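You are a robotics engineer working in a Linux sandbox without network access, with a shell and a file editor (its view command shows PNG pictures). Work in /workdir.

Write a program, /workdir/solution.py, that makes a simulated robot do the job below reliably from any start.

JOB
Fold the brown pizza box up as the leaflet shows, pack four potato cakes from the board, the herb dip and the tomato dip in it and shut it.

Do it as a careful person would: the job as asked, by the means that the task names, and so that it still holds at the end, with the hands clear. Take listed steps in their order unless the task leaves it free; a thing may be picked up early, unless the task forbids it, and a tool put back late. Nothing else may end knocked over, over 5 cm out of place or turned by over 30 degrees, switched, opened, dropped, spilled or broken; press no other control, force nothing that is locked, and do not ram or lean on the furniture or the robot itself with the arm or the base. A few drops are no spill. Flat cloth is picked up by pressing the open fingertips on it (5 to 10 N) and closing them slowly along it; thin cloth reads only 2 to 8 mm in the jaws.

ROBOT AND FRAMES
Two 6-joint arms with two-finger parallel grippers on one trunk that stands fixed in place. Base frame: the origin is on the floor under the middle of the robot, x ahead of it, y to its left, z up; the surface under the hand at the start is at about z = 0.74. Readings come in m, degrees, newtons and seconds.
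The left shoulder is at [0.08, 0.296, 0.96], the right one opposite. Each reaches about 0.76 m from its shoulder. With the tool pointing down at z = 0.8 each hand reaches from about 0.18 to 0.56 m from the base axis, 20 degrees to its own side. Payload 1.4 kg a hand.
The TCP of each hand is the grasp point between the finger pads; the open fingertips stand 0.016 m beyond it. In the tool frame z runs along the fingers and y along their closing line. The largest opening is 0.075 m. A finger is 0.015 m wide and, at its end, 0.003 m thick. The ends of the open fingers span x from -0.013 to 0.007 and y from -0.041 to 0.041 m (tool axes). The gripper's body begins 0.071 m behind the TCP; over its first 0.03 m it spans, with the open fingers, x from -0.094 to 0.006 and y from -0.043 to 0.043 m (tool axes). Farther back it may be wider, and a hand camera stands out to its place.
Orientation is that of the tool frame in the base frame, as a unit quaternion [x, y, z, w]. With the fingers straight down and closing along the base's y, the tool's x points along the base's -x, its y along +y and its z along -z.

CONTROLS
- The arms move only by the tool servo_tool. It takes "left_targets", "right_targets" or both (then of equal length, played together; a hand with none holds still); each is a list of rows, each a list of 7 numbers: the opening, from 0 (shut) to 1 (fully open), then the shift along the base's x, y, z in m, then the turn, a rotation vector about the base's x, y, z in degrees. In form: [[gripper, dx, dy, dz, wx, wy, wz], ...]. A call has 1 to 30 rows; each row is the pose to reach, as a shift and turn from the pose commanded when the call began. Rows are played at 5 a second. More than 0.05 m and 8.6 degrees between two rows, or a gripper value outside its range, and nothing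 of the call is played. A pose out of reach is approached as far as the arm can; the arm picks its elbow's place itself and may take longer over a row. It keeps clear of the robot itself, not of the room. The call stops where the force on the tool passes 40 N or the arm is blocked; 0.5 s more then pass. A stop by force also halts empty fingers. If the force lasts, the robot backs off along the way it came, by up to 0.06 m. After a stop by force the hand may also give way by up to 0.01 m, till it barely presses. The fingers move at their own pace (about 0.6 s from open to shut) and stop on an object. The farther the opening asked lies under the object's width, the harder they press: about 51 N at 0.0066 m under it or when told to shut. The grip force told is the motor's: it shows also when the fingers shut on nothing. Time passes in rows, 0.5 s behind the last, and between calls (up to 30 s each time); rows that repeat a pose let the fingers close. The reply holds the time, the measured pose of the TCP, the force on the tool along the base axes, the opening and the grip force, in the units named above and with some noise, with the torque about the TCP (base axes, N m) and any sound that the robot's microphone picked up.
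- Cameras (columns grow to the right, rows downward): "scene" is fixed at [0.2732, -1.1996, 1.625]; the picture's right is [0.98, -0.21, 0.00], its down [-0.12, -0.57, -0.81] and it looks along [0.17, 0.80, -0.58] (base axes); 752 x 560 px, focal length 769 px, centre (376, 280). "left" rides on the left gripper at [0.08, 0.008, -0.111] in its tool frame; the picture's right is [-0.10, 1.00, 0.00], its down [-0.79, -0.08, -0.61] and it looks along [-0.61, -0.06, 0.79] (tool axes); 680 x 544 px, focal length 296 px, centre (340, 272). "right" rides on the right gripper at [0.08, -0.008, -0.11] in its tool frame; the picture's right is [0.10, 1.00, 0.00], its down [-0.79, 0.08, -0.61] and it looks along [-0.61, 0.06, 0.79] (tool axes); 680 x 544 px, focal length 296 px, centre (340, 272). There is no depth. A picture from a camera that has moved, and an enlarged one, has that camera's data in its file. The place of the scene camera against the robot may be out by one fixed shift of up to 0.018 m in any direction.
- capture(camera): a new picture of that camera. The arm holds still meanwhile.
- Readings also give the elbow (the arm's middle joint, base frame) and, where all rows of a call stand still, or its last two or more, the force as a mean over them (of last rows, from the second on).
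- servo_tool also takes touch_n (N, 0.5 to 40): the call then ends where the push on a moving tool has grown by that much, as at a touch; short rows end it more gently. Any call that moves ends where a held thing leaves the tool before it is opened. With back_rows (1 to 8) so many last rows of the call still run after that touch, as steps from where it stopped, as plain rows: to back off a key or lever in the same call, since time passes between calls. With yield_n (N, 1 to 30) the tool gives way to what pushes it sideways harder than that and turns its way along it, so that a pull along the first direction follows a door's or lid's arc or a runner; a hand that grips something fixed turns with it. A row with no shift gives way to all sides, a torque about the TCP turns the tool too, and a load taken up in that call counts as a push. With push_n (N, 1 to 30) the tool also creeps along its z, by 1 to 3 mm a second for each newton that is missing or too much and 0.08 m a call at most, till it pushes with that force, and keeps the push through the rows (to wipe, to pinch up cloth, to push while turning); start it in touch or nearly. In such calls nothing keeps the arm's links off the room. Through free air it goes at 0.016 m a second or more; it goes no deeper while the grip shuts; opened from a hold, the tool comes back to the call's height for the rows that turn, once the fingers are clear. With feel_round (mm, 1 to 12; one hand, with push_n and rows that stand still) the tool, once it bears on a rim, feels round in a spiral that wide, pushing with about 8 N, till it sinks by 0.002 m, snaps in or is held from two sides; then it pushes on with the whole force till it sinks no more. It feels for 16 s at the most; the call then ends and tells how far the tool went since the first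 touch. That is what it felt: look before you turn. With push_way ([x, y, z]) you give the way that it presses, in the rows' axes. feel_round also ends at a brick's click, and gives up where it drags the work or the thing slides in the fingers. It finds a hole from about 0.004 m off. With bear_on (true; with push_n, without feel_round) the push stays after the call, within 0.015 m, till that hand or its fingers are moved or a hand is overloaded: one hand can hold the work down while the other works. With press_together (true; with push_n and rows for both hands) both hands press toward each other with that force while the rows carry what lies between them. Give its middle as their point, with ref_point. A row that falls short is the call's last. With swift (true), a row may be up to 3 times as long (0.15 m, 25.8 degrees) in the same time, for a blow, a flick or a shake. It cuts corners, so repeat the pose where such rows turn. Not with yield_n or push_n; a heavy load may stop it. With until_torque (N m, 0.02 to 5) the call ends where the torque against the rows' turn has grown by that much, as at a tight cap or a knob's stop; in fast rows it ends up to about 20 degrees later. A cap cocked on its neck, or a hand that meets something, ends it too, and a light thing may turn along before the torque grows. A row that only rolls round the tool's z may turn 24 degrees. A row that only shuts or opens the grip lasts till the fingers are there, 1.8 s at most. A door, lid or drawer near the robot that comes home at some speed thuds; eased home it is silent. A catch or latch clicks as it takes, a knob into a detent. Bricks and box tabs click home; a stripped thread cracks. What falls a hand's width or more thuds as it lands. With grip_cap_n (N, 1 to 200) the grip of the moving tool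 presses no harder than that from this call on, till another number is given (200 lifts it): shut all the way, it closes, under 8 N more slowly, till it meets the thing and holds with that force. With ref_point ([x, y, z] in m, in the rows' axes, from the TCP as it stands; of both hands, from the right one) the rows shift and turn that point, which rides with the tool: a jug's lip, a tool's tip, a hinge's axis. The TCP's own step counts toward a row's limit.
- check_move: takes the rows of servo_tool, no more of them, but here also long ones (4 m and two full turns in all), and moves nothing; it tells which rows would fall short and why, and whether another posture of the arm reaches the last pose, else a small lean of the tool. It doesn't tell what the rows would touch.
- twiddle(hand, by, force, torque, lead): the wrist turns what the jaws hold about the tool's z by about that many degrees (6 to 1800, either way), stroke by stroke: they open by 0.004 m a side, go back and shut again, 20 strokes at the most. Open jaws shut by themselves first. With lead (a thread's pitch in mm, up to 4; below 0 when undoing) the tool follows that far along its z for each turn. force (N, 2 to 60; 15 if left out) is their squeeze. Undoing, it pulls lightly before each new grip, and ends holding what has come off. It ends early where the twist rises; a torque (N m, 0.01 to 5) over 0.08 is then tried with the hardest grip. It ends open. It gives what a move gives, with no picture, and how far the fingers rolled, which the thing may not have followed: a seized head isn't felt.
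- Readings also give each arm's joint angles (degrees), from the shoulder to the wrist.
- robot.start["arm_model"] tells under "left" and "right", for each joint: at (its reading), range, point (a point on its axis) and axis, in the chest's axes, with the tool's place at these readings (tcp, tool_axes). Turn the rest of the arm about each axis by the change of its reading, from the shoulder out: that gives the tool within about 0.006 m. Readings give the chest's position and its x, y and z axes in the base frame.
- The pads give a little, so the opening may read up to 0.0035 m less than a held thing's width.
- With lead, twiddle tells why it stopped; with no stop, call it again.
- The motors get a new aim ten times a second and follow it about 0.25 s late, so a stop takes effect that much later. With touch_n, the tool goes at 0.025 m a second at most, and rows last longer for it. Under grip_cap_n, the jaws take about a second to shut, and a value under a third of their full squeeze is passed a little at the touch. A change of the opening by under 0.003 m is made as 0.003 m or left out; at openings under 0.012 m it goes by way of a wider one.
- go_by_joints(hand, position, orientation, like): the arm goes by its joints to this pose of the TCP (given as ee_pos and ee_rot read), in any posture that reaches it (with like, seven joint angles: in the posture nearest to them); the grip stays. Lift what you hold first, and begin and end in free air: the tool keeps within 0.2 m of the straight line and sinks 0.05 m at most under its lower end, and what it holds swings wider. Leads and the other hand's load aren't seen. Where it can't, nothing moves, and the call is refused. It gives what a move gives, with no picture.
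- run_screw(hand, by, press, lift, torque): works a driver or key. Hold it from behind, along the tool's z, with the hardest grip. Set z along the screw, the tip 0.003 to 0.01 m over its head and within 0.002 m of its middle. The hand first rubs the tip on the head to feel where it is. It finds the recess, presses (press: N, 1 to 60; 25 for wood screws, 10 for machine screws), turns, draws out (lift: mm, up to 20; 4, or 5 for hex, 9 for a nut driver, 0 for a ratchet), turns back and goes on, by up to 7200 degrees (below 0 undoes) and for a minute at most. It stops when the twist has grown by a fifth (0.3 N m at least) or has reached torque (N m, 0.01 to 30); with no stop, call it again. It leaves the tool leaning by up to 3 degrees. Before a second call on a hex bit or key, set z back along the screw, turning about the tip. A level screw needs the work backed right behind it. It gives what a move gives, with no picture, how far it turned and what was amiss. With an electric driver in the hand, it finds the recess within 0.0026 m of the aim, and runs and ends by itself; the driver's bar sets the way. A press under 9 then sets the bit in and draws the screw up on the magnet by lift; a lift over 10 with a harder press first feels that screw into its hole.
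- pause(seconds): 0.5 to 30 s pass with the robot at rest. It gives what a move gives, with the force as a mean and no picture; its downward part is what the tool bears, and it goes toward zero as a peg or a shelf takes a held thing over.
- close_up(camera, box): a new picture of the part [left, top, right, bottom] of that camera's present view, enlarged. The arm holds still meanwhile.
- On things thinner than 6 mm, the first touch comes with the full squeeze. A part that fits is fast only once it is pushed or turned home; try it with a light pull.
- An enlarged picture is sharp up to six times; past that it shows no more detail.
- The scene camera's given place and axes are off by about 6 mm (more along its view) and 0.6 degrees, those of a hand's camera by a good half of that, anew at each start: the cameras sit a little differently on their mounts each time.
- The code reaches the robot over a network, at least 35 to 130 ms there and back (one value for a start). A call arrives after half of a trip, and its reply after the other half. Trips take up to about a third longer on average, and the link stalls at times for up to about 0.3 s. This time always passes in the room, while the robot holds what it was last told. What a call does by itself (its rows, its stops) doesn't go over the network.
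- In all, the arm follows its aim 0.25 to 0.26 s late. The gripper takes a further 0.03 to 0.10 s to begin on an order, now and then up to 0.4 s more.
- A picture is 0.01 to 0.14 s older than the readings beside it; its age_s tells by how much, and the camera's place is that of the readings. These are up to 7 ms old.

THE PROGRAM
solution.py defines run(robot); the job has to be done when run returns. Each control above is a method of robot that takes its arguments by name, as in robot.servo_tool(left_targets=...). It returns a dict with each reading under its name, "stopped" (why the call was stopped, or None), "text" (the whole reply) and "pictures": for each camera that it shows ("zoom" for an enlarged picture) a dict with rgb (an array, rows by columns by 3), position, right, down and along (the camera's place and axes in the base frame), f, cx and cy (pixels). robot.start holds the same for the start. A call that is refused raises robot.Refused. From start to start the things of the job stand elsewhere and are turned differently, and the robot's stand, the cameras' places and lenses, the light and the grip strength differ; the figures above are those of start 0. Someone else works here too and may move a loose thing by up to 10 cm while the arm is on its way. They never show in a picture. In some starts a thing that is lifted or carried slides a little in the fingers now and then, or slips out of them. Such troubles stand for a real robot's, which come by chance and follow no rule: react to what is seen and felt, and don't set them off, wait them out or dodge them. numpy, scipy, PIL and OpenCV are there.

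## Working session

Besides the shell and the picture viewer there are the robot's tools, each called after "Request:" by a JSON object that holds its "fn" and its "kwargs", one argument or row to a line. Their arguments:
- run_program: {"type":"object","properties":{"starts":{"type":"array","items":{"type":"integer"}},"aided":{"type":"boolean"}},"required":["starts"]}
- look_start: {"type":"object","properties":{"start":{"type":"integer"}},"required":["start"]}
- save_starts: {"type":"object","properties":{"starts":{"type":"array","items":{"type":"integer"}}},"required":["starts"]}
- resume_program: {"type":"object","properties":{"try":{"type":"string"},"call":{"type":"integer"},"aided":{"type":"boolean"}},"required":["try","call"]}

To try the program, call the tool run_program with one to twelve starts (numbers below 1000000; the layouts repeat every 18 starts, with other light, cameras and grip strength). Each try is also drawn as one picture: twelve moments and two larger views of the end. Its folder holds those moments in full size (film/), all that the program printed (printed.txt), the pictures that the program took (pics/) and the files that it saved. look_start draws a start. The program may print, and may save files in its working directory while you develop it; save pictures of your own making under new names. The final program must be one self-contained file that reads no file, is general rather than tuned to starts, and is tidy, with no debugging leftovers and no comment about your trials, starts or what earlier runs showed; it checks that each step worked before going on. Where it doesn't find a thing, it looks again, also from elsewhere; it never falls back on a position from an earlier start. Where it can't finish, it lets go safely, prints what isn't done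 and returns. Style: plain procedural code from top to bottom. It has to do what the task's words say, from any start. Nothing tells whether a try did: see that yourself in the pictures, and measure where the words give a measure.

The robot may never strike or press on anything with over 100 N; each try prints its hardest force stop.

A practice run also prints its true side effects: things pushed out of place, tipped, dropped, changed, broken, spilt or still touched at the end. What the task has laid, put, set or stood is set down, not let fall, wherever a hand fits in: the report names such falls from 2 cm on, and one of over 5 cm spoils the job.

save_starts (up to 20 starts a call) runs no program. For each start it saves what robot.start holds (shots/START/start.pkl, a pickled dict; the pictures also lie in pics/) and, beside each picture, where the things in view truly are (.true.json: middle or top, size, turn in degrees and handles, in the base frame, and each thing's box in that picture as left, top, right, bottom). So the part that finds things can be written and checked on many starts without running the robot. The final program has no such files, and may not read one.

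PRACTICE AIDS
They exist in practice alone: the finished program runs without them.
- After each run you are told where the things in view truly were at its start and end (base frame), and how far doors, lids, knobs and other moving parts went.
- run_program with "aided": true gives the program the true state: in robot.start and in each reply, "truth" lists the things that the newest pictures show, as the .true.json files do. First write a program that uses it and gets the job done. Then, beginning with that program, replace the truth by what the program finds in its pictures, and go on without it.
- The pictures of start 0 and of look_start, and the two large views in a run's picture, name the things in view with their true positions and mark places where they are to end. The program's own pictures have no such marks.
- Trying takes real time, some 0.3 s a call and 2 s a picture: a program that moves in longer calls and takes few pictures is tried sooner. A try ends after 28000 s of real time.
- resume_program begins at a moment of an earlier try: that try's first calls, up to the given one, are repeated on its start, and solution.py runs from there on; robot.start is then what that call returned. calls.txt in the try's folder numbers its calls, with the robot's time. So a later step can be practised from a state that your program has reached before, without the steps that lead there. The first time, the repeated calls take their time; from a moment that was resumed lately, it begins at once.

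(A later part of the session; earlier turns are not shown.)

```bash
cd /workdir; ls; cat mk.sh; wc -l *.py; cat core.py
```

```text
D.pkl
L.pkl
cal0.pkl
cal3.pkl
core.py
dev.py
e1.py
e10.py
e11.py
e12.py
e13.py
e14.py
e15.py
e16.py
e17.py
e18.py
e19.py
e2.py
e20.py
e21.py
e3.py
e4.py
e5.py
e6.py
e7.py
e8.py
e9.py
fing0.pkl
fing3.pkl
fold.py
front.py
last.sh
lib.py
lid.py
look.py
mk.sh
off.py
offc.py
old
pics
pr.sh
runs
see.py
sheet.py
shots
solution.py
start0
survey.py
t1.py
t2.py
t3.py
t4.py
t5.py
t5b.py
t6.py
t7.py
t8.py
tools.py
v
vis.py
#!/bin/bash
cat core.py see.py look.py dev.py "$@" > solution.py
cat >> solution.py <<'Y'
_run=run
def run(robot):
    try: _run(robot)
    except Failed as e: print('FAILED',e)
Y
   254 core.py
    48 dev.py
    18 e1.py
    13 e10.py
    10 e11.py
    20 e12.py
    24 e13.py
    18 e14.py
    26 e15.py
    14 e16.py
    34 e17.py
    37 e18.py
    24 e19.py
    26 e2.py
    24 e20.py
     6 e21.py
    28 e3.py
    20 e4.py
     7 e5.py
    11 e6.py
     8 e7.py
    39 e8.py
    19 e9.py
   111 fold.py
    61 front.py
   206 lib.py
    27 lid.py
    32 look.py
     5 off.py
    19 offc.py
   279 see.py
    11 sheet.py
   623 solution.py
    18 survey.py
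     5 t1.py
    15 t2.py
    23 t3.py
    15 t4.py
    34 t5.py
    25 t5b.py
    32 t6.py
    10 t7.py
     3 t8.py
    27 tools.py
    99 vis.py
  2408 total
import re
import numpy as np
import cv2
from types import SimpleNamespace as Bag
from scipy.ndimage import map_coordinates
from scipy.optimize import least_squares
from scipy.spatial.transform import Rotation as Rot

HANDS = ('left', 'right')
UP = np.array([0, 0, 1.])
USED = [0, 1, 3, 4, 5, 6]
FRICTION = np.array([.35, 1.2, .9, .75, .75, .75])
STIFFNESS = np.radians([80, 80, 80, 10, 10, 10])
W = Bag()


class Failed(Exception):
    pass


def unit(v):
    v = np.asarray(v, float)
    return v / np.linalg.norm(v)


def rot(axis, deg):
    x, y, z = unit(axis)
    K = np.array([[0, -z, y], [z, 0, -x], [-y, x, 0]])
    return np.eye(3) + np.sin(np.radians(deg)) * K + (1 - np.cos(np.radians(deg))) * K @ K


def rotvec(R):
    return Rot.from_matrix(R).as_rotvec()


def lean(towards, deg):
    return unit(towards) * np.sin(np.radians(deg)) - UP * np.cos(np.radians(deg))


def tool(z, y):
    z = unit(z)
    y = unit(y - z * (y @ z))
    return np.column_stack([np.cross(y, z), y, z])


def tip(opening=0, finger=0, back=0):
    return np.array([0, finger * opening * .0375, .016 - back])


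def forward(h, q):
    a = W.arm[h]
    R, t, axes, points = np.eye(3), np.zeros(3), [], []
    for axis, point, angle in zip(a.axes, a.points, q - a.zero):
        axes.append(R @ axis)
        points.append(R @ point + t)
        Q = rot(axis, angle)
        t, R = t + R @ (point - Q @ point), R @ Q
    return R @ a.tcp + t, R @ a.tool, np.array(axes), np.array(points)


def inverse(h, p, R, q, steps=40, slack=0):
    limits = W.arm[h].limits + [-slack, slack]
    for _ in range(steps):
        p0, R0, axes, points = forward(h, q)
        e = np.r_[p - p0, .2 * rotvec(R @ R0.T)]
        if np.abs(e).max() < 2e-5:
            break
        J = np.vstack([np.cross(axes, p0 - points).T, .2 * axes.T])
        dq = np.degrees(np.linalg.solve(J.T @ J + 1e-5 * np.eye(6), J.T @ e))
        q = np.clip(q + dq * min(1, 25 / np.abs(dq).max()), limits[:, 0], limits[:, 1])
    return q, np.linalg.norm(e)


def read_pose(h):
    return np.array(W.reply[h + '_ee_pos']), Rot.from_quat(W.reply[h + '_ee_rot']).as_matrix()


def read_joints(h):
    return inverse(h, *read_pose(h), np.array(W.reply[h + '_joint angles'])[USED], slack=10)[0]


def true_pose(h):
    return forward(h, read_joints(h) + W.arm[h].offset)[:2]


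def width(h):
    return W.reply[h + '_gripper_width']


def force(h):
    return np.array(W.reply[h + '_wrist_force'])


def adopt(h, sent=None):
    a = W.arm[h]
    a.q, a.slip, a.trim, a.push = read_joints(h), np.zeros(6), np.zeros(6), np.zeros(3)
    a.sent = sent or read_pose(h)
    a.p, a.R = true_pose(h)


def set_up(robot):
    W.robot, W.reply, W.arm, W.gain = robot, robot.start, {}, {}
    for h in HANDS:
        m = robot.start['arm_model'][h]
        chest = np.array([0, 0, .96])
        W.arm[h] = Bag(zero=np.array(m['at'])[USED], points=np.array(m['point'])[USED] + chest,
                       axes=np.array([unit(m['axis'][j]) for j in USED]), limits=np.array(m['range'])[USED],
                       tcp=np.array(m['tcp']) + chest, tool=Rot.from_matrix(np.array(m['tool_axes']).T).as_matrix(),
                       offset=np.zeros(6), mount=np.zeros(6), g=min(1, width(h) / .075))
        adopt(h)
        (p, R), (camera_p, camera_R) = read_pose(h), picture_pose(robot.start['pictures'][h])
        W.arm[h].camera_p, W.arm[h].camera_R = R.T @ (camera_p - p), R.T @ camera_R


def way(at=None, R=None, g=None, push=None, lever=0, ref=None, n=1, step=.025, turn=5):
    return Bag(at=at, R=R, g=g, push=push, lever=lever, ref=tip() if ref is None else ref, n=n, step=step, turn=turn)


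def between(p0, R0, p1, R1, n):
    w = rotvec(R1 @ R0.T)
    return [(p0 + (p1 - p0) * k / n, Rot.from_rotvec(w * k / n).as_matrix() @ R0) for k in range(1, n + 1)]


def row_count(p0, R0, p1, R1, step, turn):
    return int(np.ceil(max(np.linalg.norm(p1 - p0) / step, np.degrees(np.linalg.norm(rotvec(R1 @ R0.T))) / turn, 1e-9)))


def plan(h, ways):
    a = W.arm[h]
    p, R, g, push, q, rows = a.p, a.R, a.g, a.push, a.q + a.offset, []
    for w in ways:
        start = p + R @ w.ref
        goal, R1 = start if w.at is None else np.asarray(w.at, float), R if w.R is None else w.R
        push1 = push if w.push is None else np.asarray(w.push, float)
        g = g if w.g is None else w.g
        n = max(w.n, row_count(start, R, goal, R1, w.step, w.turn))
        for k, (point, Rk) in enumerate(between(start, R, goal, R1, n), 1):
            p = point - Rk @ w.ref
            q, miss = inverse(h, p, Rk, q)
            rows.append(Bag(p=p, R=Rk, q=q - a.offset, g=g, push=push + (push1 - push) * k / n, point=point + w.lever, miss=miss))
        R, push = R1, push1
    return rows


def command(h, row):
    a = W.arm[h]
    a.slip = np.clip(a.slip + (row.q - a.q) / (.08 + .08 * np.linalg.norm(row.push)), -1, 1)
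    a.q, a.p, a.R, a.g, a.push = row.q, row.p, row.R, row.g, row.push
    p, R, axes, points = forward(h, row.q)
    load = np.cross(row.point - points, row.push)
    weight = np.cross(p + R @ [-.04, 0, -.09] - points, -UP)
    sag = np.array([0, 0, 0, -5.7, -6.9, 0]) * (axes * weight).sum(1) - [0, .1, .1, 0, 0, 0]
    a.cmd = np.clip(row.q + a.trim + a.slip * FRICTION + sag + (axes * load).sum(1) / STIFFNESS, a.limits[:, 0] + .2, a.limits[:, 1] - .2)
    return forward(h, a.cmd)[:2]


def play(plans, holding=False, **options):
    """Send the planned rows; False where the robot stopped early."""
    last, rows, origin = {h: W.arm[h].sent for h in plans}, {h: [] for h in plans}, []
    for k in range(max(map(len, plans.values()))):
        goals = {h: command(h, v[min(k, len(v) - 1)]) for h, v in plans.items()}
        parts = max(row_count(*last[h], *goals[h], .048, 8.3) for h in plans)
        for h in plans:
            rows[h] += [(*pose, W.arm[h].g) for pose in between(*last[h], *goals[h], parts)]
        origin += [k] * parts
        last = goals
    done = 0
    while done < len(origin):
        targets = {h: np.array([[g, *(p - W.arm[h].sent[0]), *np.degrees(rotvec(R @ W.arm[h].sent[1].T))] for p, R, g in v[done:done + 30]])
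                   for h, v in rows.items()}
        count = min(np.argmax(np.r_[np.linalg.norm(t[:, 4:], axis=1), 180] > 150) for t in targets.values())
        targets = {h + '_targets': t[:count].tolist() for h, t in targets.items()}
        verdict = W.robot.check_move(**targets)['text']
        if 'short' in verdict:
            for h in plans:
                adopt(h, W.arm[h].sent)
            raise Failed('a move is out of reach: ' + verdict)
        W.reply = W.robot.servo_tool(**targets, **options)
        for h, v in rows.items():
            W.arm[h].sent = v[done + count - 1][:2]
        trace()  #DEV
        if W.reply['stopped'] or 'out of reach' in W.reply['text']:
            for h in HANDS:
                adopt(h)
            row = re.search(r'stopped in row (\d+).*left the tool', W.reply['text'])
            if row and not holding:
                k = origin[min(done + int(row[1]), len(origin) - 1)]
                return play({h: v[min(k, len(v) - 1):] for h, v in plans.items()}, **options)
            return False
        done += count
    return True


def go(left=None, right=None, **options):
    plans = {h: plan(h, w if isinstance(w, list) else [w]) for h, w in zip(HANDS, (left, right)) if w is not None}
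    for h, v in plans.items():
        if max(r.miss for r in v) > .004:
            raise Failed(f'a move is out of the {h} hand\'s reach')
    return play(plans, **options)


def move(h, *ways, **options):
    return go(**{h: list(ways)}, **options)


def trim(h, gain=1):
    """Lean the command against whatever keeps the arm off its planned pose; a gain of 0 takes that back."""
    a = W.arm[h]
    a.trim = a.trim + gain * (a.q - read_joints(h)) if gain else np.zeros(6)


def solve(h, point, R, ref=None):
    """Joint angles that put the tool's point ref at point, and how far they miss."""
    p = point - R @ (tip() if ref is None else ref)
    a = W.arm[h]
    bearing = np.degrees(np.arctan2(p[1] - a.points[0, 1], p[0] - a.points[0, 0]))
    seed = np.array([bearing, 50, 70, 40, 90, 0.])
    R0 = forward(h, seed)[1]
    x = R0.T @ R[:, 0]
    seed[5] = np.clip(np.degrees(np.arctan2(x[1], x[0])), -110, 110)
    return inverse(h, p, R, seed, 80)


def easier(h, point, R):
    """R or R rolled by half a turn, whichever leaves the wrist more room."""
    options = [R, R @ np.diag([-1., -1, 1])]
    cost = [miss * 1e4 + abs(q[5]) for q, miss in (solve(h, point, o) for o in options)]
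    return options[int(np.argmin(cost))]


def room(h, point, R, ref=None):
    """Degrees left to the nearest joint limit at this pose; negative where it is out of reach."""
    q, miss = solve(h, point, R, ref)
    limits = W.arm[h].limits
    return -miss * 500 if miss > .0005 else min((q - limits[:, 0]).min(), (limits[:, 1] - q).min())


def travel_rows(h, point, R, g=None, ref=None):
    a = W.arm[h]
    goal, miss = solve(h, point, R, ref)
    if miss > .002:
        raise Failed(f'the {h} hand cannot reach {np.round(point, 3)}')
    start = a.q + a.offset
    n = int(np.abs(goal - start).max() / 6) + 1
    rows = []
    for k in range(1, n + 1):
        q = start + (goal - start) * k / n
        p, Rk = forward(h, q)[:2]
        rows.append(Bag(p=p, R=Rk, q=q - a.offset, g=a.g if g is None else g, push=np.zeros(3), point=p, miss=0))
    return rows + rows[-1:] * 2


def travel(h, point, R, g=None, ref=None):
    return play({h: travel_rows(h, point, R, g, ref)})
```

```bash
cd /workdir; cat see.py look.py
```

```text
# ---------------------------------------------------------------- the box as a set of hinged panels

def both_halves(half):
    return half + [(-x, y) for x, y in half[::-1]]


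def mirrored(outline, sx=-1, sy=1):
    return [(sx * x, sy * y) for x, y in outline[::sx * sy]]


TABLE = .74
HALF = .0015
SIDE = [(.0965, -.0985), (.1476, -.0985), (.1476, .0995), (.0965, .0995)]
EAR = [(.100, -.1585), (.136, -.1585), (.146, -.139), (.146, -.098), (.100, -.098)]
WING = [(.092, .161), (.1003, .1627), (.108, .168), (.120, .182), (.135, .208), (.135, .324), (.092, .341)]
# Name: (panel it hangs on, a point of its crease, the way it points when flat, outline). The box's +x is its near side, +y its lid.
PANELS = {
    'base': (None, (0, 0), (0, 0), both_halves([(.0965, -.1015), (.0965, .1015)])),
    'near side': ('base', (.0965, 0), (1, 0), SIDE),
    'far side': ('base', (-.0965, 0), (-1, 0), mirrored(SIDE)),
    'near front ear': ('near side', (0, -.0982), (0, -1), EAR),
    'far front ear': ('far side', (0, -.0982), (0, -1), mirrored(EAR)),
    'near back ear': ('near side', (0, .0982), (0, 1), mirrored(EAR, 1, -1)),
    'far back ear': ('far side', (0, .0982), (0, 1), mirrored(EAR, -1, -1)),
    'front wall': ('base', (0, -.1015), (0, -1), both_halves([(.098, -.1525), (.098, -.1015)])),
    'wall top': ('front wall', (0, -.1525), (0, -1), both_halves([(.0945, -.1594), (.0945, -.1525)])),
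    'inner wall': ('wall top', (0, -.1594), (0, -1), both_halves([(.0915, -.2096), (.0945, -.1594)])),
    'back wall': ('base', (0, .1015), (0, 1), both_halves([(.0965, .1015), (.0965, .155)])),
    'lid': ('back wall', (0, .155), (0, 1), both_halves([(.092, .155), (.092, .347)])),
    'near wing': ('lid', (.092, 0), (1, 0), WING),
    'far wing': ('lid', (-.092, 0), (-1, 0), mirrored(WING)),
    'flap': ('lid', (0, .347), (0, 1), both_halves([(.087, .347), (.075, .390)])),
}
NAMES = list(PANELS)
CORNERS = [np.array([(x, y, z) for x, y in PANELS[n][3] for z in (-HALF, HALF)]) for n in NAMES]


def outline_samples():
    """Points along all panels' edges: panel number, place and outward direction."""
    rows = []
    for i, name in enumerate(NAMES):
        outline = np.array(PANELS[name][3])
        for a, b in zip(outline, np.roll(outline, -1, 0)):
            length = np.linalg.norm(b - a)
            t, count = (b - a) / length, int((length - .004) / .005) + 1
            for s in (np.arange(count) - (count - 1) / 2) * .005 + length / 2:
                x, y = a + t * s
                on_tab = y < -.209 and .032 < abs(x) < .074
                if length > .008 and not on_tab:
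                    rows.append([i, x, y, 0, t[1], -t[0], 0])
    rows = np.array(rows)
    return rows[:, 0].astype(int), rows[:, 1:4], rows[:, 4:7]


SAMPLE_PANEL, SAMPLE_AT, SAMPLE_OUT = outline_samples()


def new_box(x, y, yaw, angles=None):
    return Bag(c=np.array([x, y, TABLE]), yaw=yaw, B=rot(UP, yaw), angle=dict(angles or dict.fromkeys(NAMES[1:], 0)))


def panel_frames(box):
    frames = {'base': (box.B, box.c + UP * HALF)}
    for name in NAMES[1:]:
        parent, pivot, out, _ = PANELS[name]
        Q, pivot, (R, t) = rot([out[1], -out[0], 0], box.angle[name]), np.r_[pivot, 0], frames[parent]
        frames[name] = R @ Q, t + R @ (pivot - Q @ pivot)
    return np.array([R for R, t in frames.values()]), np.array([t for R, t in frames.values()])


def panel_corners(box):
    return [corners @ R.T + t for corners, R, t in zip(CORNERS, *panel_frames(box))]


# ---------------------------------------------------------------- pictures

GRID = .004
MAP_X, MAP_Y = np.arange(.08, .8, GRID), np.arange(-.85, .5, GRID)
GRIPPER = [np.array([(x, s * y, z) for x, y, z in points for s in (-1, 1)]) for points in (
    [(.012, .008, .022), (.012, .028, -.06), (-.05, .028, -.06)],
    [(.008, .046, -.068), (-.05, .046, -.068), (.008, .04, -.14)])]


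def camera_pose(view, offset, mount):
    a = W.arm[view.camera]
    p, R = forward(view.camera, view.q + offset)[:2]
    return p + R @ (a.camera_p + mount[:3]), R @ Rot.from_rotvec(mount[3:]).as_matrix() @ a.camera_R


def project(view, points):
    d = (points - view.p) @ view.R
    return view.centre + view.f * d[..., :2] / np.maximum(d[..., 2:], .02)


def on_plane(view, pixel, z):
    ray = view.R @ np.r_[(pixel - view.centre) / view.f, 1]
    return view.p + ray * (z - view.p[2]) / ray[2]


def fill(shape, polygons):
    mask = np.zeros(shape, np.uint8)
    for points in polygons:
        cv2.fillConvexPoly(mask, cv2.convexHull(np.round((points - .5) * 16).astype(np.int32)), 1, shift=4)
    return mask


def sample(image, pixels):
    return map_coordinates(image, [pixels[..., 1] - .5, pixels[..., 0] - .5], order=1)


def picture_pose(picture):
    return np.array(picture['position']), Rot.from_matrix(np.column_stack([picture['right'], picture['down'], picture['along']])).as_matrix()


def take_view(camera):
    """A new picture, with its camera's pose as well as that is known. The fingers of a hand that looks are shut."""
    picture = W.robot.capture(camera=camera)['pictures'][camera]
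    view = Bag(camera=camera, rgb=picture['rgb'], f=picture['f'], centre=np.array([picture['cx'], picture['cy']]))
    view.p, view.R = picture_pose(picture)
    view.free = np.ones(view.rgb.shape[:2], np.float32)
    if camera in HANDS:
        a = W.arm[camera]
        R = view.R @ a.camera_R.T
        p = view.p - R @ a.camera_p
        view.q = inverse(camera, p, R, read_joints(camera), slack=10)[0]
        view.slip = a.slip  #DEV
        view.free -= fill(view.free.shape, [project(view, points @ R.T + p) for points in GRIPPER])
        view.p, view.R = camera_pose(view, a.offset, a.mount)
    return view


def from_above(view, image, z=TABLE):
    points = np.stack(np.meshgrid(MAP_X, MAP_Y, [z], indexing='ij'), -1)[:, :, 0]
    return sample(image, project(view, points)) * ((points - view.p) @ view.R[:, 2] > .05)


def table_colour(views):
    """Gains that make the table grey: it is the coolest large patch of the work area."""
    colours = np.vstack([np.stack([from_above(v, v.rgb[..., k] * v.free)[MAP_X > .36] for k in range(3)], -1).reshape(-1, 3) for v in views])
    colours = colours[(colours.min(1) > 70) & (colours.max(1) < 250)]
    warmth = (colours[:, 0] - colours[:, 2]) / colours.sum(1)
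    grey = np.median(colours[abs(warmth - np.percentile(warmth, 15)) < .01], 0)
    return (grey.mean() / grey).astype(np.float32)


def develop(view):
    """Add the view's warmth, and its evidence for card: 1 card, -1 something else, 0 unknown."""
    rgb = cv2.GaussianBlur(view.rgb.astype(np.float32), (0, 0), .8) * W.gain[view.camera]
    view.light = rgb.mean(-1)
    view.warmth = (rgb[..., 0] - rgb[..., 2]) / (3 * view.light + 20)
    view.green = (rgb[..., 1] - (rgb[..., 0] + rgb[..., 2]) / 2) / (3 * view.light + 20)
    view.card = np.clip((view.warmth - .1) / .025, -1, 1) * np.clip((view.light - 15) / 30, 0, 1) * view.free
    view.card[view.warmth > .3] = 0
    return view


# ---------------------------------------------------------------- fitting the box to pictures

def search(views, box, distance, turns):
    """The pose near the given one at which the box's shadow, cast from the cameras, covers the most card."""
    best, half, reach = (-np.inf, box), 125, int(distance / GRID)
    centre = (box.c[:2] - [MAP_X[0], MAP_Y[0]]) / GRID
    maps = [cv2.warpAffine(from_above(v, v.card), np.array([[1, 0, half + reach - centre[1]], [0, 1, half + reach - centre[0]]]),
                           (2 * (half + reach) + 1,) * 2) for v in views]
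    for turn in turns:
        corners, score = panel_corners(new_box(*box.c[:2], box.yaw + turn, box.angle)), 0
        for view, evidence in zip(views, maps):
            cast = [view.p + (P - view.p) * (view.p[2] - TABLE) / np.maximum(view.p[2] - P[:, 2:], .03) for P in corners]
            shadow = fill((2 * half + 1,) * 2, [(P - box.c)[:, 1::-1] / GRID + half + .5 for P in cast])
            score = score + cv2.matchTemplate(evidence, shadow.astype(np.float32), cv2.TM_CCORR)
        shifts = (np.moveaxis(np.indices(score.shape), 0, -1) - reach) * GRID
        score = score - 1000 * np.linalg.norm(shifts, axis=-1) - abs(turn)
        k = np.unravel_index(score.argmax(), score.shape)
        if score[k] > best[0]:
            best = score[k], new_box(*(box.c[:2] + shifts[k]), box.yaw + turn, box.angle)
    return best[1]


def silhouette(view, box):
    return fill(view.free.shape, [project(view, P) for P in panel_corners(box)])


def find_edges(view, box, reach):
    """Pair points of the model's silhouette with the nearest edge of the card in the picture."""
    R, t = (v[SAMPLE_PANEL] for v in panel_frames(box))
    P, out, face = (R @ SAMPLE_AT[..., None])[..., 0] + t, (R @ SAMPLE_OUT[..., None])[..., 0], R[:, :, 2]
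    middle = project(view, P)
    along = project(view, P + 1e-4 * np.cross(face, out)) - middle
    normal = along[:, ::-1] * [1, -1] / (np.linalg.norm(along, axis=1, keepdims=True) + 1e-12)
    normal *= np.sign(((project(view, P + 1e-4 * out) - middle) * normal).sum(1))[:, None]
    side = np.sign(((project(view, P + 1e-4 * face) - middle) * normal).sum(1)) * HALF
    pixel, depth = project(view, P + face * side[:, None]), (P - view.p) @ view.R[:, 2]
    mask, usable = silhouette(view, box), depth > .05
    for gap in (2 + .002 * view.f / np.maximum(depth, .05), 3 + .005 * view.f / np.maximum(depth, .05)):
        beyond = pixel + normal * gap[:, None]
        usable &= (sample(mask, beyond) == 0) & (sample(view.free, beyond) == 1)
    i = np.flatnonzero(usable & (sample(view.free, pixel - 4 * normal) == 1))
    steps = np.arange(-reach - 4, reach + 4.1, .5)
    line = pixel[i, None] + normal[i, None] * steps[:, None]
    warmth, free = sample(view.warmth, line), sample(view.free, line)
    inside, outside, slope = warmth[:, :-16], warmth[:, 16:], warmth[:, 6:-10] - warmth[:, 10:-6]
    fits = (inside > .1) & (outside < .11) & (inside - outside > .04) & (free[:, 16:] == 1)
    score = np.where(fits, slope, 0) / (1 + (steps[8:-8] / reach) ** 2)
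    k, r = score[:, 1:-1].argmax(1) + 1, np.arange(len(i))
    a, b, c = slope[r, k - 1], slope[r, k], slope[r, k + 1]
    found = steps[8:-8][k] + .25 * np.clip((a - c) / np.minimum(a - 2 * b + c, -1e-6), -2, 2)
    good = score[r, k] > .015
    j = i[good]
    return Bag(panel=SAMPLE_PANEL[j], at=SAMPLE_AT[j] + np.outer(side[j], UP), normal=normal[j], pixel=pixel[j] + normal[j] * found[good, None], tried=SAMPLE_PANEL[i])


def fit(view, box, spread, reaches):
    """Adjust camera, box pose and crease angles, each within its spread, till the silhouette lies on the card's edges."""
    def varied(x):
        moved = Bag(**{**vars(view), 'p': view.p + x[:3], 'R': Rot.from_rotvec(x[3:6]).as_matrix() @ view.R})
        return moved, new_box(*(box.c[:2] + x[6:8]), box.yaw + x[8], {n: box.angle[n] + d for n, d in zip(NAMES[1:], x[9:])})

    def misses(x):
        moved, trial = varied(x)
        R, t = (v[edges.panel] for v in panel_frames(trial))
        return ((project(moved, (R @ edges.at[..., None])[..., 0] + t) - edges.pixel) * edges.normal).sum(1)

    basis = np.diag(spread)[:, spread > 0]
    u = np.zeros(basis.shape[1])
    for reach in reaches:
        edges = find_edges(*varied(basis @ u), reach)
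        e = misses(basis @ u)
        J = np.column_stack([(misses(basis @ u + 1e-4 * b) - e) / 1e-4 for b in basis.T])
        step = np.zeros(len(u))
        for width_px in np.geomspace(reach, reach / 4, 6):
            weight = 1 / (1 + ((e + J @ step) / width_px) ** 2) ** 2 / 2
            information = J.T @ (J * weight[:, None]) + np.eye(len(u))
            step = -np.linalg.solve(information, J.T @ (weight * e) + u)
        u += step
    moved, trial = varied(basis @ u)
    return Bag(view=moved, box=trial, covariance=basis @ np.linalg.inv(information) @ basis.T, edges=edges, hits=edges.panel[abs(misses(basis @ u)) < 1.5])


# ---------------------------------------------------------------- calibrating the arms on the flat blank

def camera_from_blank(view, box):
    """Where the camera truly stood against the flat blank, with the covariance of that."""
    seen = search([view], box, .06, np.arange(-12, 13, 3))
    Q = box.B @ seen.B.T
    view = Bag(**{**vars(view), 'p': box.c + Q @ (view.p - seen.c), 'R': Q @ view.R})
    return fit(view, box, np.r_[[.03] * 3, [.1] * 3, np.zeros(17)], (24, 16, 8, 4, 2.5))


def calibrate(views, box):
    """Find each arm's joint offsets and camera mount, and the blank's pose, from views of the flat blank."""
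    fits = [f for f in (camera_from_blank(v, box) for v in views) if len(f.hits) > max(60, .6 * len(f.edges.tried))]
    for h in HANDS:
        if sum(f.view.camera == h for f in fits) < 4:
            raise Failed(f'the {h} hand does not see the flat box well enough')
    play_in_arm = np.diag(np.r_[[.0007] * 3, [.003] * 3, np.zeros(17)] ** 2)
    whiten = [np.linalg.inv(np.linalg.cholesky((f.covariance + play_in_arm)[:6, :6])) for f in fits]
    spread = np.r_[np.tile(np.r_[[1.3] * 6, [.0035] * 3, [.006] * 3], 2), .05, .05, 10]

    def misses(u):
        x, out = u * spread, []
        Q, centre = rot(UP, x[26]), box.c + np.r_[x[24:26], 0]
        for f, A in zip(fits, whiten):
            y = x[12 * HANDS.index(f.view.camera):][:12]
            p, R = camera_pose(f.view, y[:6], y[6:])
            out.append(A @ np.r_[Q.T @ (p - centre) + box.c - f.view.p, rotvec(Q.T @ R @ f.view.R.T)])
        return np.r_[np.ravel(out), u]

    result = least_squares(misses, np.zeros(27), loss='soft_l1', f_scale=2)
    x = result.x * spread
    for k, h in enumerate(HANDS):
        a = W.arm[h]
        a.offset, a.mount = x[12 * k:][:6], x[12 * k + 6:][:6]
        a.p, a.R = forward(h, a.q + a.offset)[:2]
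    for view in views:
        view.p, view.R = camera_pose(view, W.arm[view.camera].offset, W.arm[view.camera].mount)
    print('cal', len(fits), len(views), misses(result.x)[:-27].reshape(-1, 6).std(0).round(1), x[:6].round(1), x[12:18].round(1))  #DEV
    return new_box(*(box.c[:2] + x[24:26]), box.yaw + x[26])


# ---------------------------------------------------------------- looking round

DOWN = tool(-UP, np.array([0, 1., 0]))
PARKED = {'left': np.array([.3, .36, .94]), 'right': np.array([.24, -.55, .94])}
# Fingertip x, y, z, then the bearing that the fingers lean towards, their lean and the hand's roll.
SURVEY = {
    'left': [(.42, .15, .86, -90, 20, 0), (.42, .12, .86, -45, 40, -45), (.34, -.05, .86, -45, 40, -45), (.3, -.12, .88, -90, 40, 45),
             (.38, -.15, .88, 0, 40, -45), (.34, -.05, .86, 0, 40, -135), (.42, -.08, .88, -90, 20, -135), (.34, 0, .87, -135, 40, -90), (.36, .1, .88, 0, 0, -70)],
    'right': [(.38, -.5, .86, 90, 20, -45), (.38, -.5, .88, 45, 40, 45), (.4, -.4, .86, -45, 30, 90), (.3, -.15, .9, -45, 40, 135), (.4, -.2, .87, 0, 0, 70),
              (.38, -.35, .86, 180, 20, 0), (.4, -.3, .86, 0, 30, -45), (.32, -.08, .86, 0, 0, -45), (.38, -.2, .87, 90, 35, -90)]}


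def posture(bearing, tilt, roll):
    return rot(np.cross(rot(UP, bearing)[:, 0], UP), tilt) @ rot(UP, roll) @ DOWN


def park(h):
    travel(h, PARKED[h], posture(0, 0, -50 if h == 'right' else 0), 0)


def survey():
    views = []
    for h in HANDS:
        park(h)
    for h in HANDS:
        for x, y, z, *turn in SURVEY[h]:
            travel(h, np.array([x, y, z]), posture(*turn), 0)
            views.append(take_view(h))
        park(h)
    return views
```

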